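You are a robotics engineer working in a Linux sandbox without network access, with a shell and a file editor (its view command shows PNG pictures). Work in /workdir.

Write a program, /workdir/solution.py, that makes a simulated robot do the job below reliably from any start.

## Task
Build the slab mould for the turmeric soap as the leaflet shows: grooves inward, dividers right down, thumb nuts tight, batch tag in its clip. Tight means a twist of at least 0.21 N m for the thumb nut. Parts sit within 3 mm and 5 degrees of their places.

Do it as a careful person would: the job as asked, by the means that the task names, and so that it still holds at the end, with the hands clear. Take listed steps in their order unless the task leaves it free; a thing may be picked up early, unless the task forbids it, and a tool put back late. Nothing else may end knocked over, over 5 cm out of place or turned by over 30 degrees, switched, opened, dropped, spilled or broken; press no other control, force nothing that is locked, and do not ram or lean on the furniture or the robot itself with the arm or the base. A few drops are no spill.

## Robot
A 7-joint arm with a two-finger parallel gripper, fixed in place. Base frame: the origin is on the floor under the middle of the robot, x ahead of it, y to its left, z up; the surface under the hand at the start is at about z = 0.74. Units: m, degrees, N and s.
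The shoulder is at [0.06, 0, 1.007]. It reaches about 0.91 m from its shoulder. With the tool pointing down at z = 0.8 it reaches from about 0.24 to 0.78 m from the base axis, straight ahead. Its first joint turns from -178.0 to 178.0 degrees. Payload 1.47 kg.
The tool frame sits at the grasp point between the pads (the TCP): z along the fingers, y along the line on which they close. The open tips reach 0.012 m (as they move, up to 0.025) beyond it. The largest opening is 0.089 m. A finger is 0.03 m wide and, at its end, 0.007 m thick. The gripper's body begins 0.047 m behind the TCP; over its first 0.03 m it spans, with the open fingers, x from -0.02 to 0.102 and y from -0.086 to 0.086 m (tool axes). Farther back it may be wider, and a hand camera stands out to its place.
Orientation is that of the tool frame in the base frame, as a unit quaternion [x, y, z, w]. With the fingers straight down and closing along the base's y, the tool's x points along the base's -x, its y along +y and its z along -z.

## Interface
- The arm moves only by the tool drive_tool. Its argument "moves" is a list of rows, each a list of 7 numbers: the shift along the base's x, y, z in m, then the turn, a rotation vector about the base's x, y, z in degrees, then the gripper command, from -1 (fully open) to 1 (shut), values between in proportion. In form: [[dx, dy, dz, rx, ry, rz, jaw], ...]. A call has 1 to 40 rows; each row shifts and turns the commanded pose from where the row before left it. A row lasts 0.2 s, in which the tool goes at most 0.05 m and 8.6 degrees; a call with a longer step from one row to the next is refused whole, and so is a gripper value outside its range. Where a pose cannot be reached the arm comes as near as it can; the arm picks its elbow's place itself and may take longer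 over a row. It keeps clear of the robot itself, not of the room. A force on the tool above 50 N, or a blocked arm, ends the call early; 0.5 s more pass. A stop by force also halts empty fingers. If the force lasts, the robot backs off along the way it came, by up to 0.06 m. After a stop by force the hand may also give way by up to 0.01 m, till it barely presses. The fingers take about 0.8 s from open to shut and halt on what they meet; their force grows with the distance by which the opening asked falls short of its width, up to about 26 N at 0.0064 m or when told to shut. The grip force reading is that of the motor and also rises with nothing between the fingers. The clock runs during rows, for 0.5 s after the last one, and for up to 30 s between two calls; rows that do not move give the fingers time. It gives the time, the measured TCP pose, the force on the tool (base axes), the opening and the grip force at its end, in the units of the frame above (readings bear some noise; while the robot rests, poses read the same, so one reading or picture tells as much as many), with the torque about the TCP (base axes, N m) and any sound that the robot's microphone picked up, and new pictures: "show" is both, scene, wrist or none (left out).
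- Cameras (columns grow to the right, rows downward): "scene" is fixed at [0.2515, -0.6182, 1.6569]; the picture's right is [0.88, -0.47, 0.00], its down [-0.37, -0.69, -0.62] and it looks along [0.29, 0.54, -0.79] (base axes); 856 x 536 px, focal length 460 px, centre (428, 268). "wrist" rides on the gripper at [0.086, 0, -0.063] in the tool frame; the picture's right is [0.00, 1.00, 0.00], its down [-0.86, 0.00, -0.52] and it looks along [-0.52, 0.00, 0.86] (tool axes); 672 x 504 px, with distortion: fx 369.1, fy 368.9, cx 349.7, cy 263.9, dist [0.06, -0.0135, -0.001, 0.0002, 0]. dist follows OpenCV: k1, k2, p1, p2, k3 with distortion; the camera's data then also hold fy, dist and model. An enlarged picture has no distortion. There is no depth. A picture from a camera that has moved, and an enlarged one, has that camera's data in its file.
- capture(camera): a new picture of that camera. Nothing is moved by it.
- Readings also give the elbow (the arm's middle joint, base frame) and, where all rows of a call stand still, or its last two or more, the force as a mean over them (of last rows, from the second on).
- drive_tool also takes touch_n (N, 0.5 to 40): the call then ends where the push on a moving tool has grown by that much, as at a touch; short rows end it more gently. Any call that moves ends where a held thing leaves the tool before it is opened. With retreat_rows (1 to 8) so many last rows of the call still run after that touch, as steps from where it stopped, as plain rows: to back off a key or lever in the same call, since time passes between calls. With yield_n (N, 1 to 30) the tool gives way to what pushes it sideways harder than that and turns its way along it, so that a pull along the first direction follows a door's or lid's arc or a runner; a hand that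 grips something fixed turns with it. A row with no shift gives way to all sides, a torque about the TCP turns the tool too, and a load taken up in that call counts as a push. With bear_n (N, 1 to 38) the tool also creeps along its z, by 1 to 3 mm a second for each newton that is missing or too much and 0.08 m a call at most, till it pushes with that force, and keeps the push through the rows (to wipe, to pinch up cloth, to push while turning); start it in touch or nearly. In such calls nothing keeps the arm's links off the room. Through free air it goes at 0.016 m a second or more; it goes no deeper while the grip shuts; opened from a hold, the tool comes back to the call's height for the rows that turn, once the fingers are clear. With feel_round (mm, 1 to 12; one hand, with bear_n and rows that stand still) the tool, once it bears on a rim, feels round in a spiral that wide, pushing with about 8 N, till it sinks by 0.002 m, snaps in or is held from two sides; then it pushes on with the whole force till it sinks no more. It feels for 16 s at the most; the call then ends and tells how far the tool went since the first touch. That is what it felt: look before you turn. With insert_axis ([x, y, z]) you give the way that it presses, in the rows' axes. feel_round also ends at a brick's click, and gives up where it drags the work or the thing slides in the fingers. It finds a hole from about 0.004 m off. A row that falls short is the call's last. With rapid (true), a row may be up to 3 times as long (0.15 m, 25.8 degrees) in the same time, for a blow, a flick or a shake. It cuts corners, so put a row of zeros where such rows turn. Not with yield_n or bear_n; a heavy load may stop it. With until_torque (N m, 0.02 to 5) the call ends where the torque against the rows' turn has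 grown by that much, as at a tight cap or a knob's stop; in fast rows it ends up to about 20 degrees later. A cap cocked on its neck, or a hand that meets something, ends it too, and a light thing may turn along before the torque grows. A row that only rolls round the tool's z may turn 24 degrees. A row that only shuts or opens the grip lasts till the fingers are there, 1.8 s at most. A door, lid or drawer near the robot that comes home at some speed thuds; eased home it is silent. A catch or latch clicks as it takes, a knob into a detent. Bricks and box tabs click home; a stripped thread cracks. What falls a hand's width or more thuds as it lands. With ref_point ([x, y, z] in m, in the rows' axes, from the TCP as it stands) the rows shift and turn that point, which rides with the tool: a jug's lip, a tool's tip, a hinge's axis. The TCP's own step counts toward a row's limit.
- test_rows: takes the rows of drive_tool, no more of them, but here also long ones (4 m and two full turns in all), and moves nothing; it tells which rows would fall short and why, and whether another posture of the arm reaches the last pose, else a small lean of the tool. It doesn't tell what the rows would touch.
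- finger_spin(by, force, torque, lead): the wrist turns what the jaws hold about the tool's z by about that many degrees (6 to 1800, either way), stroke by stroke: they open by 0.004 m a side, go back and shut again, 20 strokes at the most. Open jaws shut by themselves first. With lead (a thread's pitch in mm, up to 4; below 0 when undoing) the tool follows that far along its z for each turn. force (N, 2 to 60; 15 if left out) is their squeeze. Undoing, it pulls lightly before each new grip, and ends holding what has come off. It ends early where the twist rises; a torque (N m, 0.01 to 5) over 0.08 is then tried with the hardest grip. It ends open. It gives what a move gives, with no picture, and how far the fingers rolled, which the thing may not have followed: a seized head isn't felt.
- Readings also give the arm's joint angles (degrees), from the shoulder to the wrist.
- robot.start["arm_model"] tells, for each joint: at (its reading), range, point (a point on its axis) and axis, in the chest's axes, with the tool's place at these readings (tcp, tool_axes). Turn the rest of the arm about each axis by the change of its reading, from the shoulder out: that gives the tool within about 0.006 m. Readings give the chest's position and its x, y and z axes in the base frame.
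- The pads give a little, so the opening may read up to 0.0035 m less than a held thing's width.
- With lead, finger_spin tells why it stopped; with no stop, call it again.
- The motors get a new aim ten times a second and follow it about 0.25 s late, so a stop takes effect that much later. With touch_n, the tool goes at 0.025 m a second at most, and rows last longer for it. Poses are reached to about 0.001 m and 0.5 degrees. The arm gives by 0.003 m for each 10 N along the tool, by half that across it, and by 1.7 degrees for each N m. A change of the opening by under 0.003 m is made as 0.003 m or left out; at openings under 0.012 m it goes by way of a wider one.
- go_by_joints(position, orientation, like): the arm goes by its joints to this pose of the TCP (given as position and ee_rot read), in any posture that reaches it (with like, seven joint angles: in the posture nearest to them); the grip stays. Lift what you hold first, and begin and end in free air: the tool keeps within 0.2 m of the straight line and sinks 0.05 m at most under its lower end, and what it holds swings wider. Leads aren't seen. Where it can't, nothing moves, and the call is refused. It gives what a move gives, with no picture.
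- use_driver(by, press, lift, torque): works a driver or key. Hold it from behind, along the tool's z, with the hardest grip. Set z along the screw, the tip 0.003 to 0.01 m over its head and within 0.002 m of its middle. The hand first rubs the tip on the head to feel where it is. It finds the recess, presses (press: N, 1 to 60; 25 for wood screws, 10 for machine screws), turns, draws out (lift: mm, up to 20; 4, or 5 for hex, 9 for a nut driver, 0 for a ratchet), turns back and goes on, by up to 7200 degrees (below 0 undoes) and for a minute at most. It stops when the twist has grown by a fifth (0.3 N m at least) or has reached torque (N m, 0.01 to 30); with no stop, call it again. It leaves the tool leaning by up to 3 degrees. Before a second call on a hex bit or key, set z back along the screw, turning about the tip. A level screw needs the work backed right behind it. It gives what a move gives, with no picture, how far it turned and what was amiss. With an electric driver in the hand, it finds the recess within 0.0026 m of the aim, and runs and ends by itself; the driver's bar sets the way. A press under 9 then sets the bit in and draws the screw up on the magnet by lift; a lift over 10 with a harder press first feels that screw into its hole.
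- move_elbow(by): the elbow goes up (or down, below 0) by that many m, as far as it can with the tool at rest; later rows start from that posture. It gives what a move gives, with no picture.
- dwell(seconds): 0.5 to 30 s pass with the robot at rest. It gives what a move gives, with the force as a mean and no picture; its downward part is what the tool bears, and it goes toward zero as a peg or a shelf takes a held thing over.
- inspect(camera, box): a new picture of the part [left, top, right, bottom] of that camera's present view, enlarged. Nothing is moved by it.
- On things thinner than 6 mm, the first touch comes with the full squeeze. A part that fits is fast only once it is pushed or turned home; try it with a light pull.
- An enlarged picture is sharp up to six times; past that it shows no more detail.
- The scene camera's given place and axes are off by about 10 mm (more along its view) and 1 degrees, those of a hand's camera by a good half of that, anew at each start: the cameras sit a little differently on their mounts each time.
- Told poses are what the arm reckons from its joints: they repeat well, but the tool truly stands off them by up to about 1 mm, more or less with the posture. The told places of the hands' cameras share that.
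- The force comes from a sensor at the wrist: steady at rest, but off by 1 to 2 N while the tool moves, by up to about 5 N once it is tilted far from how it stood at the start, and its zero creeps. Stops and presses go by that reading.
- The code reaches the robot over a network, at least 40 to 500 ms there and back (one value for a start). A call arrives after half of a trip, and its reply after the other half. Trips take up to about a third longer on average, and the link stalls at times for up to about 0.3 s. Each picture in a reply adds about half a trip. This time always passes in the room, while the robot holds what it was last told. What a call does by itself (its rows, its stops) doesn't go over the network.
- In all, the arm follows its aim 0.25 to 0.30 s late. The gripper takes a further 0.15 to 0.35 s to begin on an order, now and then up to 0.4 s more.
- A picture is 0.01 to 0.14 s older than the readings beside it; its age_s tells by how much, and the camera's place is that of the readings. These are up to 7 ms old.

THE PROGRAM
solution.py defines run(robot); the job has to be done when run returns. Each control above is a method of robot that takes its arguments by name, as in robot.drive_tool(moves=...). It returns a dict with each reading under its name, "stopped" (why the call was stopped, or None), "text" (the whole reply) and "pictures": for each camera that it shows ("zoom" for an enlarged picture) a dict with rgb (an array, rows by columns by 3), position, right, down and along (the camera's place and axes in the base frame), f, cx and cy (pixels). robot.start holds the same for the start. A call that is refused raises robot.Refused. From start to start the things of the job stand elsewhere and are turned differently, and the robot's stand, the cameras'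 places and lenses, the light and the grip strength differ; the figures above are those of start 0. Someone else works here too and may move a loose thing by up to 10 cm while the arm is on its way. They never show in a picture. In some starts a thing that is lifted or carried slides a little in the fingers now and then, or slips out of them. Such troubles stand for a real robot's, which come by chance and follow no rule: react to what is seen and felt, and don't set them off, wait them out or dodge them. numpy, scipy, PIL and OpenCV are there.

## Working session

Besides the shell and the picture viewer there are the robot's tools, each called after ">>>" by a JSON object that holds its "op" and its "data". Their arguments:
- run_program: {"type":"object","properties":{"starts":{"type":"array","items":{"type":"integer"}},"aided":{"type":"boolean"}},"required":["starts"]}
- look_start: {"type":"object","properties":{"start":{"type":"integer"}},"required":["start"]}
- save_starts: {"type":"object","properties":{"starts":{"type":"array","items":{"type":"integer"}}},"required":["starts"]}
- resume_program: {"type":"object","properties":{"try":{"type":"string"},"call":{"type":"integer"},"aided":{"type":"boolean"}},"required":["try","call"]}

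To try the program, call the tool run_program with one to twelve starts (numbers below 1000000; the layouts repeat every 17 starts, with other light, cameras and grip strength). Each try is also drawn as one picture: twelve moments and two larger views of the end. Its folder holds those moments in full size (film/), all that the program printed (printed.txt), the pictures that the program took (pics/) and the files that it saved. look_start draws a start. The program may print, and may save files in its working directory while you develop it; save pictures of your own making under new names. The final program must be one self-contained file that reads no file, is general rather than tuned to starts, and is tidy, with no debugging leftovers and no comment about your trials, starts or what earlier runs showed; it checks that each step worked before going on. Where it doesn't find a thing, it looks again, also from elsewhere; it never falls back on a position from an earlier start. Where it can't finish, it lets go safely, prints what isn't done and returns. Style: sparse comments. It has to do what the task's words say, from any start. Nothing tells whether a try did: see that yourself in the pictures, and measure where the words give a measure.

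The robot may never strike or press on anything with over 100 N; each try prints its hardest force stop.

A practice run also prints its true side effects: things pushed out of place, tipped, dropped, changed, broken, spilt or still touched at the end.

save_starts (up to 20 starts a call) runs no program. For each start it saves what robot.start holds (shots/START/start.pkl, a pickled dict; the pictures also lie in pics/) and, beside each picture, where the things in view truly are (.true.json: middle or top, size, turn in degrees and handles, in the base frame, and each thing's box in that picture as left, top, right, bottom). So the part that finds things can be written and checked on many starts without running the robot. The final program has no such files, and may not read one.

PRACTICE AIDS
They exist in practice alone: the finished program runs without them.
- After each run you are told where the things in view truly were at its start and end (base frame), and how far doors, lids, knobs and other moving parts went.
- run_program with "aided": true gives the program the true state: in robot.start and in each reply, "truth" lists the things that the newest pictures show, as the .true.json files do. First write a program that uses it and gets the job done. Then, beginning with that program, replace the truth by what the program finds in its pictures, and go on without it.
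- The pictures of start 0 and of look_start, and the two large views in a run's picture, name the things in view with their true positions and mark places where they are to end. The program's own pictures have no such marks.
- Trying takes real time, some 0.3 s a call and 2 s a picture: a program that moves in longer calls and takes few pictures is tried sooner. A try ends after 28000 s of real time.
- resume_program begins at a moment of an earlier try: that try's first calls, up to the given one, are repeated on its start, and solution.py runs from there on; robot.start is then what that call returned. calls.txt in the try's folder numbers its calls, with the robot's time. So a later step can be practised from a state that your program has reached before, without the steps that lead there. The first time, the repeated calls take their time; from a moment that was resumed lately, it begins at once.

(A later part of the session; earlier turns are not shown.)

```bash
cd /workdir && cat src/a_base.py src/b_arm.py src/c_shapes.py
```

```text
"""Builds the slab mould: finds every part with the hand camera, fits it to its place and checks it."""
from itertools import product

import cv2
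import numpy as np
from numpy.linalg import inv, norm
from scipy.spatial.transform import Rotation

MM = 1e-3
DEG = np.pi / 180
EX, EY, EZ = np.eye(3)


class Trouble(Exception):
    """A step that cannot be finished."""


class Surprise(Exception):
    """Things are not where they were thought to be: look again."""


# ---------------------------------------------------------------- poses

def rot(axis, angle):
    return Rotation.from_rotvec(np.asarray(axis, float) * angle).as_matrix()


def pose(p=(0, 0, 0), R=None):
    T = np.eye(4)
    T[:3, 3] = p
    if R is not None:
        T[:3, :3] = R
    return T


def apply(T, P):
    return np.asarray(P) @ T[:3, :3].T + T[:3, 3]


def shifted(T, d):
    return pose(T[:3, 3] + d, T[:3, :3])


def twist(d):
    return pose(d[:3], Rotation.from_rotvec(d[3:]).as_matrix())


def rotvec(R):
    return Rotation.from_matrix(R).as_rotvec()


def untwist(T):
    return np.r_[T[:3, 3], rotvec(T[:3, :3])]


def apart(a, b):
    """A distance between two poses, in which a radian counts for 0.1 m."""
    return norm(untwist(inv(a) @ b) * [1, 1, 1, 0.1, 0.1, 0.1])


def unit(v):
    return v / np.maximum(norm(v, axis=-1, keepdims=True), 1e-12)


def heading(v):
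    return np.arctan2(v[1], v[0])


def wrap(a):
    return (a + np.pi) % (2 * np.pi) - np.pi


def hand(yaw, pitch=0.0):
    """Fingers down, the camera's side toward yaw, and the fingers swung toward that side by pitch."""
    return rot(EZ, yaw) @ rot(EX, np.pi) @ rot(EY, pitch)


def jaw_for(opening):
    return float(np.clip(0.978 - opening / 0.0452, -1, 1))


def tip_reach(opening):
    """How far the fingertips stand beyond the TCP."""
    return np.interp(opening, [0, 0.02, 0.035, 0.05, 0.065, 0.089], [0.0248, 0.0248, 0.024, 0.0224, 0.0196, 0.012])


# ---------------------------------------------------------------- arm

class Arm:
    FOLD, STRETCH = 0.2, 0.632

    def __init__(self, robot):
        self.robot = robot
        self.reply = robot.start
        self.jaw = -1.0
        self.aim = self.T
        model = robot.start["arm_model"]
        chest = pose(robot.start["chest position"], np.array(robot.start["chest axes"]).T)
        self.at = np.radians(model["at"])
        self.limits = np.radians(model["range"])
        self.points = apply(chest, model["point"])
        self.axes = unit(np.array(model["axis"]) @ chest[:3, :3].T)
        self.home = chest @ pose(model["tcp"], np.array(model["tool_axes"]).T)
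        self.shoulder = self.points[1]

    @property
    def T(self):
        return pose(self.reply["position"], Rotation.from_quat(self.reply["ee_rot"]).as_matrix())

    @property
    def load(self):
        """The upward force on the tool, and the torque about the line on which the fingers close."""
        force = self.reply.get("mean force", self.reply["wrist_force"])
        return np.array([force[2], self.reply["ft_torque"] @ self.T[:3, 1]])

    @property
    def opening(self):
        return self.reply["gripper_width"]

    def forward(self, q):
        T, J = np.eye(4), np.zeros((6, 7))
        for i in range(7):
            axis, point = T[:3, :3] @ self.axes[i], apply(T, self.points[i])
            J[:3, i], J[3:, i] = np.cross(point, axis), axis
            R = rot(self.axes[i], q[i] - self.at[i])
            T = T @ pose(self.points[i] - R @ self.points[i], R)
        T = T @ self.home
        J[:3] += np.cross(J[3:].T, T[:3, 3]).T
        return T, J

    def posture(self, T):
        """Joint angles for T with the elbow up, and how far they leave the tool from it."""
        q = np.array([self.bearing(T), 0.3, 0, 1.7, 0, 1.2, -self.swivel(T)])
        free = [0, 1, 3, 4, 5, 6]
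        for _ in range(60):
            now, J = self.forward(q)
            e = np.r_[T[:3, 3] - now[:3, 3], rotvec(T[:3, :3] @ now[:3, :3].T)]
            if norm(e) < 1e-4:
                break
            J = J[:, free]
            q[free] += np.clip(J.T @ np.linalg.solve(J @ J.T + 1e-4 * np.eye(6), e), -0.25, 0.25)
            q = np.clip(q, self.limits[:, 0] + 0.08, self.limits[:, 1] - 0.08)
        return q, norm(e)

    def bearing(self, T):
        return heading(T[:3, 3] - self.shoulder)

    def swivel(self, T):
        """Turn of the hand from the middle of the wrist's range."""
        return wrap(heading(T[:3, 1]) + np.pi / 2 - self.bearing(T))

    def stretch(self, T):
        """Distance from shoulder to wrist that T needs."""
        d = T[:3, 3] - 0.247 * T[:3, 2] - self.shoulder
        along = d @ T[:3, 2]
        return np.hypot(norm(d - along * T[:3, 2]) - 0.076, along)

    def reaches(self, T):
        return self.FOLD < self.stretch(T) < self.STRETCH and abs(self.swivel(T)) < 160 * DEG

    def within_reach(self, T):
        """T, moved toward or away from the shoulder as far as the arm needs."""
        for _ in range(100):
            if self.FOLD < self.stretch(T) < self.STRETCH:
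                break
            outward = unit((T[:3, 3] - 0.247 * T[:3, 2] - self.shoulder) * [1, 1, 0])
            T = shifted(T, outward * 0.003 * np.sign(0.4 - self.stretch(T)))
        return T

    def drive(self, poses, **options):
        """One row for each pose. Returns why it stopped, or None."""
        for first in range(0, len(poses), 40):
            path = [self.aim] + list(poses[first:first + 40])
            rows = [[*(b[:3, 3] - a[:3, 3]), *np.degrees(rotvec(b[:3, :3] @ a[:3, :3].T)), self.jaw]
                    for a, b in zip(path, path[1:])]
            self.reply = self.robot.drive_tool(moves=np.round(rows, 6).tolist(), **options)
            self.aim = path[-1]
            if self.reply["stopped"]:
                here = self.T
                near = [self.between(a, b, s) for a, b in zip(path, path[1:]) for s in np.linspace(0, 1, 11)]
                self.aim = min(near, key=lambda T: apart(T, here))
                if apart(self.aim, here) > 0.003:
                    self.aim = here
                log('      stop:', self.reply["stopped"][:90])  # dev
                return self.reply["stopped"]
        return None

    @staticmethod
    def between(a, b, s):
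        R = Rotation.from_rotvec(s * rotvec(b[:3, :3] @ a[:3, :3].T)).as_matrix() @ a[:3, :3]
        return pose(a[:3, 3] + s * (b[:3, 3] - a[:3, 3]), R)

    def line(self, a, b, step=0.04, turn=8 * DEG):
        """Poses from a to b, turning the way that keeps the wrist in its range."""
        yaw = self.swivel(b) - self.swivel(a) + wrap(self.bearing(b) - self.bearing(a))
        back = pose(b[:3, 3], rot(EZ, -yaw) @ b[:3, :3])
        angle = np.hypot(yaw, norm(rotvec(back[:3, :3] @ a[:3, :3].T)))
        n = int(max(1, np.ceil(norm(b[:3, 3] - a[:3, 3]) / step), np.ceil(angle / turn)))
        poses = []
        for s in np.arange(1, n + 1) / n:
            T = self.between(a, back, s)
            poses.append(pose(T[:3, 3], rot(EZ, s * yaw) @ T[:3, :3]))
        return poses

    def move(self, *goals, step=0.04, turn=8 * DEG, rest=0, **options):
        poses = [self.aim]
        for goal in goals:
            poses += self.line(poses[-1], goal, step, turn)
        return self.drive(poses[1:] + [poses[-1]] * rest, **options)

    def shift(self, d, **options):
        return self.move(shifted(self.aim, d), **options)

    def unwind(self):
        """Turns the wrist to the middle of its range."""
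        turn = np.radians(self.reply["joint angles"][6])
        n = int(abs(turn) / (8 * DEG)) + 1
        self.drive([self.aim @ pose(R=rot(EZ, -turn * k / n)) for k in range(1, n + 1)])

    def elbow_up(self):
        """Brings the arm back to its upright posture where it has drifted from it."""
        drift = abs(self.reply["joint angles"][2])
        if drift < 18:
            return
        q, miss = self.posture(self.aim)
        try:
            if drift > 33:
                self.reply = self.robot.move_elbow(by=0.3)
            if miss < 0.002:
                self.reply = self.robot.go_by_joints(position=self.aim[:3, 3].tolist(), like=np.degrees(q).tolist(),
                                                     orientation=Rotation.from_matrix(self.aim[:3, :3]).as_quat().tolist())
        except self.robot.Refused as refusal:
            log('   refused', refusal)  # dev
            self.aim = self.T

    def grip(self, opening):
        self.jaw = 1.0 if opening <= 0 else jaw_for(opening)
        return self.drive([self.aim] * 3)

    def rest(self, rows=4):
        return self.drive([self.aim] * rows)



# ---------------------------------------------------------------- shapes

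class Shape:
    """A block with notches and upright holes, in mm: kept as boxes and as points along its edges."""

    def __init__(self, size, cuts=(), holes=(), rounding=0.6, centre=(0, 0, 0)):
        self.half = np.array(size) / 2 * MM
        self.rounding = rounding * MM
        self.edges = np.zeros((0, 4, 3))
        cuts = np.array(cuts, float).reshape(-1, 2, 3) * MM
        grid = [np.unique(np.clip(np.r_[-h, h, cuts[:, :, a].ravel()], -h, h)) for a, h in enumerate(self.half)]
        middles = np.stack(np.meshgrid(*[(g[1:] + g[:-1]) / 2 for g in grid], indexing="ij"), -1)
        full = np.ones(middles.shape[:3], bool)
        for lo, hi in cuts:
            full &= ~((middles > lo) & (middles < hi)).all(-1)
        self.boxes = np.array([[[g[i + k] for g, i in zip(grid, cell)] for k in (0, 1)] for cell in np.argwhere(full)])
        full = np.pad(full, 1)
        for a, b, c in ((0, 1, 2), (1, 2, 0), (2, 0, 1)):
            cells, axes = full.transpose(a, b, c), np.eye(3)[[a, b, c]]
            for i, j, k in np.ndindex(len(grid[a]) - 1, len(grid[b]), len(grid[c])):
                around = cells[i + 1, j:j + 2, k:k + 2]
                if around.sum() == 1 and grid[a][i + 1] - grid[a][i] > 2.5 * MM:
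                    u, v = 1 - 2 * np.argwhere(around)[0]
                    ends = [[s, grid[b][j], grid[c][k]] @ axes for s in grid[a][i:i + 2]]
                    self.add_line(*ends, u * axes[1], v * axes[2])
        for x in holes:
            for side in (-1, 1):
                self.add_ring(np.array([x * MM, 0, side * self.half[2]]), -4 * MM, side * EZ)
        self.edges[:, 0] += np.array(centre) * MM
        self.boxes += np.array(centre) * MM
        self.hull = np.array([[self.boxes[:, 0].min(0), self.boxes[:, 1].max(0)]])

    def add_line(self, a, b, face, other):
        length = norm(b - a)
        n = int(np.clip(np.sqrt(length / MM) * 1.5, 4, 30))
        rows = [[a + s * (b - a), (b - a) / length, face, other] for s in (np.arange(n) + 0.75) / (n + 0.5)]
        self.edges = np.concatenate([self.edges, rows])

    def add_ring(self, centre, radius, face, n=16, lobes=0.0):
        """A rim round an upright axis; a radius below zero is a hole's."""
        rows = []
        for angle in 2 * np.pi * np.arange(n) / n:
            ray, r = rot(EZ, angle) @ EX, abs(radius) + lobes * np.cos(8 * angle)
            along = unit(r * np.cross(EZ, ray) - 8 * lobes * np.sin(8 * angle) * ray)
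            rows.append([centre + r * ray, along, face, np.sign(radius) * np.cross(along, EZ)])
        self.edges = np.concatenate([self.edges, rows])


def grooves(places, width, face):
    return [[(x - width / 2, face - 4, -99), (x + width / 2, 99, 99)] for x in places]


def slots(places, side):
    """Slots to the middle from the top (side 1) or the bottom (side -1), with wider mouths."""
    return [np.sort([(x - half, -99, side * z), (x + half, 99, side * 99)], axis=0)
            for x in places for half, z in ((2.7, -0.5), (3.7, 22.6))]


STUDS = np.array([(-134, -88, 0), (-134, 88, 0), (134, 88, 0), (134, -88, 0)]) * MM
STUD_HEIGHT = 0.073
SHEET = np.array([(-108, -79, 0), (108, -79, 0), (108, 79, 0), (-108, 79, 0)]) * MM
CROSSINGS = (-66, -22, 22, 66)


def base_shape():
    shape = Shape((320, 240, 20), rounding=0, centre=(0, 0, -10))
    shape.edges = shape.edges[:0]
    for a, b in zip(SHEET, np.roll(SHEET, 1, 0)):
        shape.add_line(a, (a + b) / 2, EZ, EZ)
        shape.add_line((a + b) / 2, b, EZ, EZ)
    studs = [[p - [0.003, 0.003, 0], p + [0.003, 0.003, STUD_HEIGHT]] for p in STUDS]
    shape.boxes = shape.hull = np.concatenate([shape.boxes, studs])
    return shape


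def nut_shape():
    shape = Shape((28, 28, 17), rounding=0.8)
    shape.edges = shape.edges[:0]
    for z, side in ((0.0085, 1), (-0.0035, -1)):
        shape.add_ring(z * EZ, 0.01335, side * EZ, 48, lobes=0.0006)
        shape.add_ring(side * 0.0085 * EZ, -0.0031, side * EZ)
    shape.add_ring(-0.0085 * EZ, 0.007, -EZ)
    shape.boxes = np.array([[(-x, -y, z), (x, y, 8.5)] for x, y, z in
                            ((11, 4.5, -3), (4.5, 11, -3), (8.5, 8.5, -3), (4.5, 4.5, -8.5))]) * MM
    return shape


def tag_shape():
    shape = Shape((50, 3, 82), rounding=0.3)
    shape.edges = shape.edges[:0]
    half = np.array([(12, 0, -41), (12, 0, 3), (25, 0, 9), (25, 0, 41)]) * MM
    outline, y = np.vstack([half, half[::-1] * [-1, 1, 1]]), 0.0015 * EY
    for before, a, b in zip(np.roll(outline, 1, 0), outline, np.roll(outline, -1, 0)):
        rim = np.cross(EY, unit(b - a))
        shape.add_line(a + y, b + y, EY, rim)
        shape.add_line(a - y, b - y, -EY, rim)
        if rim @ (before - a) < 0:
            shape.add_line(a - y, a + y, np.cross(EY, unit(a - before)), rim)
    shape.boxes = shape.hull = np.array([[(-25, -1.5, 9), (25, 1.5, 41)], [(-12, -1.5, -41), (12, 1.5, 9)]]) * MM
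    return shape


def blocks(boxes):
    """A shape that only takes up room; boxes are pairs of corners in m."""
    shape = Shape((1, 1, 1))
    shape.edges, shape.boxes = shape.edges[:0], np.array(boxes, float)
    shape.hull = shape.boxes
    return shape


SHAPES = {
    "frame": blocks([[(0, 0, 0), (0, 0, 0)]]),
    "base": base_shape(),
    "clip": Shape((35, 13.4, 13.6), [[(-12.5, -2, -99), (12.5, 2, 99)]], centre=(0, -110, 6.8)),
    "long wall": Shape((292, 18, 50), grooves((-114, 114), 13.4, 9) + grooves(CROSSINGS, 5.4, 9), holes=(-134, 134)),
    "short wall": Shape((164.6, 12, 50), grooves((-27, 27), 5.4, 6)),
    "long divider": Shape((222.6, 4, 50), slots(CROSSINGS, 1), rounding=0.3),
    "cross divider": Shape((164.6, 4, 50), slots((-27, 27), -1), rounding=0.3),
    "clamp bar": Shape((208, 34, 12), holes=(-88, 88)),
    "thumb nut": nut_shape(),
    "batch tag": tag_shape(),
}


class Part:
    def __init__(self, kind, T, shape=None):
        self.kind = kind
        self.shape = shape or SHAPES[kind]
        self.T = T
        self.place = None
        self.support, self.examined = 1.0, False

    @property
    def p(self):
        return self.T[:3, 3]


def gripper_boxes(opening):
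    """The fingers, their links and the body, in the tool frame."""
    y, tip = opening / 2, tip_reach(opening)
    half = np.array([[(-0.015, y, tip - 0.034), (0.015, y + 0.010, tip)],
                     [(-0.016, y, tip - 0.052), (0.016, y + 0.016, tip - 0.034)],
                     [(-0.019, y, tip - 0.075), (0.019, y + 0.030, tip - 0.052)],
                     [(-0.020, 0.0, -0.12), (0.020, y / 2 + 0.052, tip - 0.070)]])
    return np.concatenate([half, np.sort(half * [1, -1, 1], axis=1)])


def fingertips(opening):
    """The outline of the nearly shut fingers, a known target in the tool frame."""
    shape = Shape((1, 1, 1), rounding=0, centre=(0, 0, -200))
    shape.edges = shape.edges[:0]
    for side in (-1, 1):
        for x, inner, outer, top in ((15, 2, 7, 23.4), (10, 8, 13.5, 11.3)):
            corners = [(x, inner, top), (x, outer, top), (x, outer, top - 16)]
            a, b, c = (np.array(corners) * MM + opening / 2 * EY) * [1, side, 1]
            shape.add_line(a, b, EX, EZ)
            shape.add_line(b, c, EX, side * EY)
    return shape


def gap(Ta, a, Tb, b):
    """The least clearance between boxes a at Ta and boxes b at Tb; below zero where they overlap."""
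    T = inv(Ta) @ Tb
    R = T[:3, :3]
    apart = apply(T, b.mean(1))[None] - a.mean(1)[:, None]
    half_a, half_b = (a[:, 1] - a[:, 0])[:, None] / 2, (b[:, 1] - b[:, 0])[None] / 2
    along_a = np.abs(apart) - half_a - half_b @ np.abs(R).T
    along_b = np.abs(apart @ R) - half_b - half_a @ np.abs(R)
    return np.maximum(along_a.max(2), along_b.max(2)).min()


def hand_boxes(opening):
    """All of the hand that may strike something, in the tool frame."""
    y, tip = opening / 2, tip_reach(opening)
    half = np.array([[(-0.015, y, tip - 0.013), (0.015, y + 0.007, tip)],
                     [(-0.015, y, tip - 0.045), (0.015, y + 0.0135, tip - 0.013)],
                     [(-0.018, y, tip - 0.062), (0.018, y + 0.026, tip - 0.045)],
                     [(-0.020, 0.0, -0.090), (0.020, y / 2 + 0.062, -0.040)],
                     [(0.0, 0.0, -0.120), (0.115, 0.030, -0.047)],
                     [(-0.045, 0.0, -0.250), (0.045, 0.050, -0.080)]])
    return np.concatenate([half, np.sort(half * [1, -1, 1], axis=1)])
```

```bash
cd /workdir && cat src/d_edges.py src/e_find.py
```

```text
# ---------------------------------------------------------------- fitting shapes to pictures

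CAMERA = pose([0.087, 0, -0.0627], np.array([[0, 1, 0], [-0.8561, 0, -0.5168], [-0.5168, 0, 0.8561]]).T)


class Lens:
    """What all pictures share: the camera's true seat, its blur and the colour of the light."""

    def __init__(self):
        self.seat = np.eye(4)
        self.blur = 0.0
        self.cast = np.zeros(3)

    def sharpen(self, rgb):
        loss = np.exp(-0.5 * (2 * np.pi * self.blur * np.fft.fftfreq(32)) ** 2)
        kernel = np.fft.fftshift(np.fft.ifft(loss / (loss ** 2 + 0.01)).real)[11:22]
        return cv2.sepFilter2D(rgb, -1, kernel / kernel.sum(), kernel / kernel.sum())


class View:
    def __init__(self, picture, tool, opening, lens):
        self.rgb = lens.sharpen(np.ascontiguousarray(picture["rgb"], np.uint8))
        axes = np.array([picture["right"], picture["down"], picture["along"]]).T
        self.told = pose(picture["position"], Rotation.from_matrix(axes).as_matrix())
        self.f = picture["f"]
        self.centre = np.array([picture["cx"], picture["cy"]]) - 0.5
        self.size = np.array(self.rgb.shape[1::-1])
        self.tool, self.opening, self.lens = tool, opening, lens
        self.masks, self.covers = None, {}

    @property
    def camera(self):
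        return self.told @ self.lens.seat

    def project(self, P):
        d = apply(inv(self.camera), P)
        return d[..., :2] / np.maximum(d[..., 2:], 1e-3) * self.f + self.centre

    def rays(self, uv):
        return np.concatenate([(uv - self.centre) / self.f, np.ones_like(uv[..., :1])], -1) @ self.camera[:3, :3].T

    def sample(self, uv):
        flat = uv.astype(np.float32).reshape(-1, *uv.shape[-2:])
        colours = cv2.remap(self.rgb.astype(np.float32), flat, None, cv2.INTER_LINEAR, borderMode=cv2.BORDER_REPLICATE)
        return colours.reshape(*uv.shape[:-1], 3)

    def behind(self, P, T, boxes, margin=0.0):
        """Which of the points the boxes at T hide."""
        back = inv(T)
        eye = apply(back, self.camera[:3, 3])
        d = apply(back, P) - eye
        t = (boxes + [[-margin], [margin]] - eye) / np.where(np.abs(d) < 1e-9, 1e-9, d)[:, None, None]
        near, far = np.minimum(t[:, :, 0], t[:, :, 1]).max(2), np.maximum(t[:, :, 0], t[:, :, 1]).min(2)
        return ((near < far) & (near < 1) & (far > 0)).any(1)

    def covered(self, T, boxes, margin):
        """The pixels in which the boxes at T show."""
        key = T.tobytes(), boxes.tobytes()
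        if key not in self.covers:
            width, height = self.size // 3
            uv = np.stack(np.meshgrid(np.arange(width), np.arange(height)), -1).reshape(-1, 2) * 3.0 + 1
            hit = self.behind(self.camera[:3, 3] + 2 * self.rays(uv), T, boxes, margin)
            self.covers[key] = hit.reshape(height, width).astype(np.uint8) * 255
        return cv2.resize(self.covers[key], tuple(self.size.tolist())) > 75

    def sees(self, P, others=()):
        uv = self.project(P)
        seen = ((uv > 4) & (uv < self.size - 5)).all(1)
        seen[seen] = ~self.behind(P[seen], self.tool, gripper_boxes(self.opening), 0.0008)
        for other in others:
            seen[seen] = ~self.behind(P[seen], other.T, other.shape.hull, -0.0003)
        return seen


class Trace:
    """The edges of a part that one view shows, with the picture's contrast across them."""

    def __init__(self, part, view, others, reach, frame=None):
        frame = part.T if frame is None else frame
        R, camera = part.T[:3, :3], view.camera
        P = apply(part.T, part.shape.edges[:, 0])
        along, a, b = (part.shape.edges[:, k] @ R.T for k in (1, 2, 3))
        ray = unit(camera[:3, 3] - P)
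        facing = np.stack([(a * ray).sum(1), (b * ray).sum(1)])
        keep = (facing.max(0) > 0.1) & (np.abs((along * ray).sum(1)) < 0.97)
        lifted = P + 0.0002 * (a + b)
        if part.kind != "fingers":
            keep[keep] = view.sees(lifted[keep], [other for other in others if other is not part])
        keep[keep] = ~view.behind(lifted[keep], part.T, part.shape.boxes)
        self.n = int(keep.sum())
        if not self.n:
            return
        P, along, a, b, facing = P[keep], along[keep], a[keep], b[keep], facing[:, keep]
        flank = unit(np.cross(along, ray[keep]))
        flank *= np.sign((flank * (a + b)).sum(1, keepdims=True) + 1e-9)
        flank[facing.min(0) > 0] = unit(a + b)[facing.min(0) > 0]
        P = P + part.shape.rounding * (flank - a - b)
        self.local = part.shape.edges[keep]
        self.uv = view.project(P)
        slope = np.stack([view.project(P + 1e-5 * e) - self.uv for e in np.eye(3)], -1) / 1e-5
        tangent = unit(np.einsum("nij,nj->ni", slope, along))
        self.normal = tangent[:, ::-1] * [1, -1]
        outward = np.where((facing[0] > facing[1])[:, None], b, a)
        self.normal *= np.where(np.einsum("ni,nij,nj->n", self.normal, slope, outward) < 0, -1, 1)[:, None]
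        g = np.einsum("ni,nij->nj", self.normal, slope)
        self.by_part = np.hstack([g @ frame[:3, :3], np.cross(P - frame[:3, 3], g) @ frame[:3, :3]])
        self.by_seat = -np.hstack([g @ camera[:3, :3], np.cross(P - camera[:3, 3], g) @ camera[:3, :3]])
        self.steps = np.arange(-reach - 1, reach + 1.1, 0.5)
        across = self.uv[:, None] + self.steps[:, None] * self.normal[:, None]
        self.colours = view.sample(np.array([across + s * tangent[:, None] for s in (-1.5, 0, 1.5)])).mean(0)
        change = self.colours[:, 3:] - self.colours[:, :-3]
        self.steps = self.steps[3:] - 0.75
        self.contrast = norm(change, axis=2)
        relative = self.contrast / (norm(self.colours[:, 3:] + self.colours[:, :-3], axis=2) / 2 + 40)
        self.score = relative ** 2 / (relative ** 2 + 0.07 ** 2)
        self.peaks = np.zeros(self.score.shape, bool)
        self.peaks[:, 1:-1] = (self.contrast[:, 1:-1] >= self.contrast[:, :-2]) & (self.contrast[:, 1:-1] > self.contrast[:, 2:])

    def nearest(self, window):
        """Offset in pixels of the best edge near each point, and how clear it is."""
        rows = np.arange(self.n)
        worth = self.peaks * self.score * np.exp(-0.5 * (self.steps / window) ** 2)
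        k = np.clip(worth.argmax(1), 1, len(self.steps) - 2)
        before, at, after = (self.contrast[rows, k + i] for i in (-1, 0, 1))
        offset = self.steps[k] + 0.25 * (after - before) / np.maximum(2 * at - before - after, 1e-6)
        return offset, self.score[rows, k] * self.peaks[rows, k]

    def votes(self, moves):
        """How well the edges are borne out after each of the small moves."""
        ridge = cv2.GaussianBlur((self.peaks * self.score).astype(np.float32), (9, 1), 1.8) * 4.5
        k = np.rint((moves @ self.by_part.T - self.steps[0]) * 2).astype(int)
        inside = (k >= 0) & (k < len(self.steps))
        return (ridge[np.arange(self.n), np.clip(k, 0, len(self.steps) - 1)] * inside).sum(1)


def traces(group, views, others, reach):
    found = (Trace(part, view, others, reach, group[0].T) for part in group for view in views)
    return [trace for trace in found if trace.n]


def nudge(group, step):
    """Moves parts as one, by a step in the first one's frame."""
    motion = group[0].T @ twist(step) @ inv(group[0].T)
    for part in group:
        part.T = motion @ part.T


def search(group, views, others, spans):
    """Moves parts to the best place on a grid; spans maps one or two of the six freedoms to a range."""
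    found = traces(group, views, others, 1)
    if not found:
        return
    lever = np.percentile(np.abs(np.vstack([trace.by_part for trace in found])), 90, axis=0)
    reach = min(70, 3 + int(sum(lever[k] * span for k, span in spans.items())))
    axes = [np.linspace(-span, span, 2 * int(min(30, lever[k] * span / 1.2 + 1)) + 1) for k, span in spans.items()]
    moves = np.zeros((np.prod([len(axis) for axis in axes]), 6))
    moves[:, list(spans)] = np.stack(np.meshgrid(*axes), -1).reshape(-1, len(axes))
    votes = sum(trace.votes(moves) for trace in traces(group, views, others, reach))
    far = sum((moves[:, k] / span) ** 2 for k, span in spans.items())
    nudge(group, moves[np.argmax(votes - far)])


def solve(J, offset, clear, total, window):
    """One robust step of least squares, in units of the doubt; total is the way already gone. Also how well each point fits."""
    step = np.zeros(len(total))
    for scale in np.array([1.0, 0.7, 0.5, 0.5]) * window + 0.3:
        weight = clear / (1 + ((offset - J @ step) / scale) ** 2) ** 2
        step = np.linalg.solve(J.T * weight @ J + np.eye(len(total)), J.T * weight @ offset - total)
    total += step
    return step, np.minimum(1, clear / 0.3) * np.exp(-0.5 * (offset - J @ step) ** 2)


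def refine(group, views, others, spread, windows=(2.5, 1.5, 1.0, 1.0)):
    """Fits parts, as one, to their edges; spread is the doubt in the six freedoms, in mm and degrees.

    Returns the share of the visible edge points that are borne out, and their number.
    """
    doubt, total = np.array(spread) * [MM, MM, MM, DEG, DEG, DEG], np.zeros(6)
    for window in windows:
        found = traces(group, views, others, int(2 * window + 1))
        if not found:
            return 0.0, 0
        J = np.vstack([trace.by_part for trace in found]) * doubt
        step, fit = solve(J, *np.hstack([trace.nearest(window) for trace in found]), total, window)
        nudge(group, step * doubt)
    return fit.mean(), len(fit)


def calibrate(lens, base, loose, views, windows):
    """Fits the camera's seat together with the base, the loose parts and the fingertips. Returns the support."""
    parts = [base] + loose
    spreads = [[10, 10, 10, 1.2, 1.2, 1.2], [5, 5, 3, 0.1, 0.1, 2]] + [[2, 2, 2, 2, 2, 2]] * len(loose)
    doubt = (np.array(spreads) * [MM, MM, MM, DEG, DEG, DEG]).ravel()
    total = np.zeros(len(doubt))
    for window in windows:
        rows, offsets = [], []
        for view in views:
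            tips = [Part("fingers", view.tool, fingertips(view.opening))] * (window < 5)
            for k, part in enumerate(parts + tips, 1):
                for trace in traces([part], [view], parts, int(2 * window + 1)):
                    J = np.zeros((trace.n, len(parts) + 2, 6))
                    J[:, 0], J[:, k] = trace.by_seat, trace.by_part
                    rows.append(J[:, :-1].reshape(trace.n, -1) * doubt)
                    offsets.append(trace.nearest(window))
        if not rows:
            return 0.0
        step, fit = solve(np.vstack(rows), *np.hstack(offsets), total, window)
        seat, *steps = (step * doubt).reshape(-1, 6)
        lens.seat = lens.seat @ twist(seat)
        for part, step in zip(parts, steps):
            nudge([part], step)
    return fit.mean()


def blur_of(part, views):
    """The blur of the pictures in pixels, from how steep a part's edges are in them."""
    shares = []
    for trace in traces([part], views, [], 6):
        rows, k = np.arange(trace.n), np.clip(trace.contrast.argmax(1), 8, len(trace.steps) - 9)
        shares += list(trace.contrast[rows, k] / (norm(trace.colours[rows, k + 10] - trace.colours[rows, k - 7], axis=1) + 1e-6))
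    return np.interp(np.median(shares), [0.5, 0.65, 0.8, 0.95], [1.05, 0.8, 0.55, 0.0])


# ---------------------------------------------------------------- finding the parts

TABLE = 0.74
COLOUR = {"clamp bar": "brown", "cross divider": "blue", "long divider": "white", "long wall": "wood",
          "short wall": "wood", "batch tag": "yellow", "thumb nut": "dark"}
TURNED_OVER = pose(R=rot(EX, np.pi))
HALF_TURN = pose(R=rot(EZ, np.pi))
END_OVER_END = pose(R=rot(EY, np.pi))
CREDIBLE, SURE = 0.65, 0.83


def ramp(x, zero, one):
    return np.clip((x - zero) / (one - zero), 0, 1)


def colour_cast(views):
    pixels = np.log(np.vstack([view.rgb[:300:4, ::4].reshape(-1, 3) for view in views]) + 4.0)
    return np.median(pixels - pixels[:, 1:2], axis=0)


def colour_mask(view, colour):
    """How much each pixel has the colour; not a number where the hand hides it."""
    hidden = view.covered(view.tool, gripper_boxes(view.opening), 0.002)
    if view.masks is None:
        logs = (np.log(cv2.GaussianBlur(view.rgb.astype(np.float32), (3, 3), 0.7) + 4) - view.lens.cast).astype(np.float32)
        red, blue, light = logs[..., 0] - logs[..., 1], logs[..., 2] - logs[..., 1], logs.mean(-1)
        coarse = (np.where(hidden, np.median(light[~hidden]), light)[::4, ::4] * 44).astype(np.uint8)
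        light = light - cv2.resize(cv2.medianBlur(coarse, 41).astype(np.float32) / 44, light.shape[::-1])
        warm = ramp(red + 0.35 * blue, 0.055, 0.085)
        masks = {"wood": warm * ramp(red + blue, 0.05, 0.0) * ramp(blue, -0.8, -0.65),
                 "brown": warm * ramp(red + blue, 0.0, 0.05),
                 "blue": ramp(blue - red, 0.25, 0.4),
                 "yellow": ramp(blue, -0.65, -0.8),
                 "white": ramp(np.hypot(red, blue), 0.13, 0.08) * ramp(light, 0.05, 0.2),
                 "dark": ramp(np.hypot(red, blue - 0.03), 0.17, 0.11) * ramp(light, -0.3, -0.55)}
        view.masks = {name: (mask * 255).astype(np.uint8) for name, mask in masks.items()}
    return np.where(hidden, np.float32(np.nan), view.masks[colour] / np.float32(255))


class Plan:
    """A level grid of places, onto which pictures are laid."""
    CELL = 0.0015

    def __init__(self, frame, low, high):
        xs, ys = (np.arange(lo, hi, self.CELL) for lo, hi in zip(low, high))
        self.frame, self.low = frame, np.array(low)
        self.size = len(xs), len(ys)

    def layers(self, views, images, z):
        """What each image shows at the height z; not a number where it shows nothing."""
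        cells = np.array([(0, 0), (1, 0), (1, 1), (0, 1)]) * self.size
        corners = np.array([self.place(cell, 0, z)[:3, 3] for cell in cells])
        layers = []
        for view, image in zip(views, images):
            seen = apply(inv(view.camera), corners) @ np.array([[view.f, 0, 0], [0, view.f, 0], [*view.centre, 1]])
            H = np.linalg.lstsq(np.c_[cells, np.ones(4)], seen, rcond=None)[0].T
            layer = cv2.warpPerspective(image, H, self.size, flags=cv2.INTER_LINEAR | cv2.WARP_INVERSE_MAP, borderValue=np.nan)
            layer[np.add.outer(H[2, 1] * np.arange(self.size[1]), H[2, 0] * np.arange(self.size[0])) < -H[2, 2]] = np.nan
            layers.append(layer)
        return np.array(layers)

    def section(self, views, images, z):
        """The cut at the height z through what has the colour from every side."""
        layers = self.layers(views, images, z)
        return np.nan_to_num(np.fmin.reduce(layers)) * ((~np.isnan(layers)).sum(0) >= min(2, len(views)))

    def place(self, cell, yaw, z):
        T = self.frame @ pose([*(self.low + np.array(cell) * self.CELL), 0], rot(EZ, yaw))
        T[2, 3] = z
        return T

    def matches(self, image, rectangles, z, least, yaws=range(0, 180, 2)):
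        """Poses at which a weighted sum of means over rectangles (weight, length, width) peaks, the best first."""
        rows, columns = np.nonzero(image > 0.5)
        if not len(rows):
            return []
        centre = np.array([columns.min() + columns.max(), rows.min() + rows.max()]) / 2
        side = int(np.hypot(np.ptp(columns), np.ptp(rows))) + 60
        peaks = []
        for yaw in np.radians(yaws):
            R = rot(EZ, yaw)[:2, :2]
            back = np.c_[R, centre - R @ [side / 2, side / 2]]
            turned = cv2.warpAffine(image, back, (side, side), flags=cv2.INTER_LINEAR | cv2.WARP_INVERSE_MAP)
            score = sum(weight * cv2.blur(turned, tuple(int(s / self.CELL) | 1 for s in size))
                        for weight, *size in rectangles)
            for _ in range(8):
                _, best, _, (x, y) = cv2.minMaxLoc(score)
                if best < least:
                    break
                peaks.append((best, self.place(back @ [x, y, 1], yaw, z)))
                dx, dy = (int(s / self.CELL * 0.7) + 6 for s in rectangles[0][1:])
                score[max(0, y - dy):y + dy, max(0, x - dx):x + dx] = 0
        return [T for _, T in sorted(peaks, key=lambda peak: -peak[0])]


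def band(inner, outer):
    """The rectangles whose sum is the mean between an inner and an outer one."""
    a, b = np.prod(inner), np.prod(outer)
    return [(b / (b - a), *outer), (-a / (b - a), *inner)]


def minus(rectangles):
    return [(-weight, *size) for weight, *size in rectangles]


def find_base(views):
    """The base as a wooden frame round its liner, with the clip on the robot's side."""
    plan = Plan(np.eye(4), (0.1, -0.6), (0.95, 0.75))
    images = [colour_mask(view, "wood") + colour_mask(view, "brown") for view in views]
    layers = plan.layers(views, images, TABLE + 0.02)
    image = (np.nansum(layers, 0) / np.maximum(1, (~np.isnan(layers)).sum(0))).astype(np.float32)
    frame = band((0.22, 0.16), (0.32, 0.24)) + minus(band((0.33, 0.25), (0.36, 0.28))) + [(-0.3, 0.2, 0.14)]
    for T in plan.matches(image, frame, TABLE + 0.02, 0.3):
        return T if T[:2, 1] @ T[:2, 3] > 0 else T @ HALF_TURN
    return None


def unexplained(view, colour, known):
    """The colour's mask; not a number where the hand or a known part may account for the pixel."""
    image = colour_mask(view, colour)
    for part in known:
        cover = view.covered(part.T, part.shape.hull, 0.0015)
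        if part.kind == "base":
            liner = view.covered(part.T, np.array([[SHEET[0] - MM * EZ, SHEET[2]]]) * 0.96, 0)
            own = {"wood": cover & ~liner, "brown": cover & ~liner, "white": cover}.get(colour, False)
            image[own & (image > 0.3)] = np.nan
        else:
            image[cover & ((image < 0.5) | (colour == COLOUR.get(part.kind, "dark")))] = np.nan
    return image


def lock_on(part, views, others, rough=1.0):
    """Fits a roughly placed part in all six freedoms. Returns its support and the number of its edge points."""
    length = part.shape.half.max()
    if part.kind == "thumb nut":
        level = [Part("frame", pose(part.p)), part]
        search(level, views, others, {0: 0.008 * rough, 1: 0.008 * rough})
        search(level, views, others, {2: 0.006 * rough})
        refine([part], views, others, [3, 3, 3, 8, 8, 0], windows=(2.5, 1.5))
        search([part], views, others, {5: np.pi / 8})
    else:
        for scale in (rough, 0.5 * rough):
            search([part], views, others, {1: 0.005 * scale, 5: min(0.4, 0.005 * scale / length)})
            search([part], views, others, {2: 0.006 * scale, 4: min(0.2, 0.008 * scale / length)})
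            search([part], views, others, {0: 0.1 * length * scale + 0.003, 3: 0.1 * scale})
    turn = min(10, 0.3 / length)
    refine([part], views, others, [3, 3, 3, 5, turn, turn])
    return refine([part], views, others, [2, 2, 2, 3, turn, turn], windows=(1.5, 1.0))


def best_fit(kind, poses, views, others, rough=1.0):
    """The best of the fits from these poses, as a part with its support."""
    views = [view for view in views if view.sees(apply(poses[0], SHAPES[kind].half * [[-0.8], [0], [0.8]])).any()]
    fits = []
    for T in poses:
        part = Part(kind, T)
        part.support, count = lock_on(part, views, others, rough)
        part.support *= count > 40
        fits.append(((part.support - 0.6) * count ** 0.25, part))
    part = max(fits, key=lambda fit: fit[0])[1]
    if part.T[2, 2] < 0 and ("wall" in kind or "bar" in kind):
        part.T = part.T @ END_OVER_END
    if kind == "thumb nut" and part.T[2, 2] > 0.985:
        part.T = pose(part.p, rot(EZ, heading(part.T[:3, 0])))
    return part


def measure(kind, poses, views, others):
    """Like best_fit, but where the fit is poor it also tries postures and places that look alike."""
    part = best_fit(kind, poses, views, others)
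    if part.support > SURE:
        return part
    if kind == "thumb nut":
        starts = [pose(poses[0][:3, 3], rot(EZ, yaw * DEG) @ rot(EX, tilt * DEG))
                  for tilt, step in ((0, 360), (180, 360), (45, 30), (90, 30), (135, 45)) for yaw in range(0, 360, step)]
    else:
        starts = [part.T @ turn for turn in (HALF_TURN, TURNED_OVER)]
        starts += [part.T @ pose(0.004 * np.array([0, y, z])) for y, z in ((1, 1), (1, -1), (-1, 1), (-1, -1))]
    return best_fit(kind, [part.T] + starts, views, others, 0.7)


def overlaps(part, others, slack=0.002):
    inner = part.shape.hull + np.minimum(slack, part.shape.half / 2) * [[1], [-1]]
    return any(gap(part.T, inner, other.T, other.shape.hull) < -0.001 for other in others if other is not part)


def upright_parts(kind, plan, views, known):
    """Guesses for parts that stand on the table or on a board."""
    length, width, height = 2 * SHAPES[kind].half
    images = [unexplained(view, COLOUR[kind], known) for view in views]
    racked = "divider" in kind or "tag" in kind
    cut = TABLE + height + (0.007 if kind == "long divider" else -0.001)
    size = (0.022, 0.022) if kind == "thumb nut" else (length, width)
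    outline = [(1, *size)] + minus(band(np.add(size, 0.004), np.add(size, 0.02)))
    yaws = [0] if kind == "thumb nut" else range(0, 180, 2)
    guesses = []
    for T in plan.matches(plan.section(views, images, cut), outline, TABLE + height / 2 + 0.004 * (1 + racked), 0.35, yaws):
        guess = Part(kind, T)
        if all(gap(T, guess.shape.hull, other.T, other.shape.hull) > -0.002 * (kind == "clamp bar") + 0.003 * racked
               for other in guesses) and len(guesses) < 8:
            guesses.append(guess)
    return guesses


def surface(shape, rng, n=360):
    """Points on a shape's hull, their normals and the area that each stands for."""
    points, normals, areas = [], [], []
    total = sum(2 * (hi - lo).prod() * (1 / (hi - lo)).sum() for lo, hi in shape.hull)
    for lo, hi in shape.hull:
        for axis, side in np.ndindex(3, 2):
            area = (hi - lo).prod() / (hi - lo)[axis]
            P = rng.uniform(lo, hi, (int(n * area / total) + 4, 3))
            P[:, axis] = (lo, hi)[side][axis]
            points.append(P)
            normals += [np.eye(3)[axis] * (2 * side - 1)] * len(P)
            areas += [area / len(P)] * len(P)
    return np.vstack(points), np.array(normals), np.array(areas)


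def cover_colour(kind, start, views, images):
    """The pose near start at which the part's outline covers the most of its colour and the least else."""
    rng = np.random.default_rng(0)
    P, N, areas = surface(SHAPES[kind], rng)
    worth = [np.pad(np.nan_to_num(2 * image - 1), 1) for image in images]
    mean = np.zeros(6)
    spread = np.diag(np.square([0.008 + 0.15 * SHAPES[kind].half[0], 0.008, 0.012, 0.45, 0.12, 0.08]))
    for _ in range(12):
        tries = rng.multivariate_normal(mean, spread, 200)
        R = start[:3, :3] @ Rotation.from_euler("xyz", tries[:, 3:]).as_matrix()
        points = P @ R.transpose(0, 2, 1) + (start[:3, 3] + tries[:, :3] @ start[:3, :3].T)[:, None]
        normals = N @ R.transpose(0, 2, 1)
        score = -np.maximum(0, TABLE - 0.001 - points[..., 2].min(1)) * 30
        for view, image in zip(views, worth):
            ray = view.camera[:3, 3] - points
            x, y = np.moveaxis(np.clip(np.rint(view.project(points)) + 1, 0, view.size + 1).astype(int), -1, 0)
            score = score + (np.maximum(0, (normals * ray).sum(2)) / norm(ray, axis=2) ** 3 * image[y, x]) @ areas
        elite = tries[np.argsort(score)[-25:]]
        mean, spread = elite.mean(0), 0.75 * np.cov(elite.T) + 0.25 * spread
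    return start @ pose(mean[:3], Rotation.from_euler("xyz", mean[3:]).as_matrix()), np.sort(score)[-25:].mean()


def fallen_part(kind, plan, views, known):
    """A part in any posture, from the patches of its colour that nothing known accounts for."""
    shape = SHAPES[kind]
    images = [unexplained(view, COLOUR[kind], known) for view in views]
    patches = []
    for z in TABLE + np.array([0.01, 0.025, 0.05, 0.075]):
        solid = cv2.morphologyEx((plan.section(views, images, z) > 0.5).astype(np.uint8), cv2.MORPH_OPEN, np.ones((3, 3)))
        count, labels, stats, _ = cv2.connectedComponentsWithStats(cv2.morphologyEx(solid, cv2.MORPH_CLOSE, np.ones((7, 7))))
        for k in range(1, count):
            size = stats[k, cv2.CC_STAT_AREA] * plan.CELL ** 2 / (4 * np.sort(shape.half)[1:].prod())
            if 0.12 < size < 2.5:
                cells = np.argwhere(labels == k)[:, ::-1]
                axis = np.linalg.eigh(np.cov(cells.T))[1][:, 1]
                patches.append((abs(np.log(size)), plan.place(cells.mean(0), heading(axis), z)))
    tried = []
    for _, T in sorted(patches, key=lambda patch: patch[0]):
        if len(tried) == 4 or any(norm((T[:3, 3] - p)[:2]) < 0.025 for p in tried):
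            continue
        tried.append(T[:3, 3])
        near = [k for k, view in enumerate(views) if view.sees(apply(T, shape.half * [[-0.5], [0], [0.5]])).any()]
        near_views, near_images = [views[k] for k in near], [images[k] for k in near]
        nut = kind == "thumb nut"
        turns = product(range(0, 360, 90) if kind == "batch tag" else [0], [0] if nut else (0, 45, 90, 135))
        covers = [cover_colour(kind, T @ pose(R=rot(EZ, yaw * DEG) @ rot(EX, roll * DEG)), near_views, near_images)
                  for yaw, roll in turns]
        covers.sort(key=lambda cover: -cover[1])
        starts = [pose(covers[0][0][:3, 3])] if nut else [cover @ flip for cover, _ in covers[:2] for flip in (np.eye(4), TURNED_OVER)]
        part = measure(kind, starts, near_views, known)
        log('    fallen?', kind, part.p * 1e3, part.T[2, :3], round(part.support, 2))  # dev
        if part.support > CREDIBLE and not overlaps(part, known):
            return part
    return None


def find_parts(views, mould, wanted, earlier=()):
    """The loose parts that the views show; wanted tells how many of each kind there are, earlier where some were."""
    plan = Plan(mould[0].T, (-0.72, -0.3), (0.72, 0.3))
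    found = []

    def missing(kind):
        return wanted[kind] - sum(part.kind == kind for part in found)

    def accept(fits, least):
        for part in sorted(fits, key=lambda part: -part.support):
            if part.support > least and missing(part.kind) and not overlaps(part, mould + found):
                found.append(part)

    accept([best_fit(part.kind, [part.T], views, mould + [other for other in earlier if other is not part], 0.5)
            for part in earlier], SURE - 0.05)
    for kind in filter(missing, COLOUR):
        guesses = upright_parts(kind, plan, views, mould + found)
        accept([measure(kind, [guess.T] + [guess.T @ HALF_TURN] * ("wall" in kind), views,
                        mould + found + [other for other in guesses if other is not guess]) for guess in guesses], CREDIBLE)
    for kind in COLOUR:
        while missing(kind):
            part = fallen_part(kind, plan, views, mould + found)
            if part is None:
                break
            found.append(part)
    return found
```

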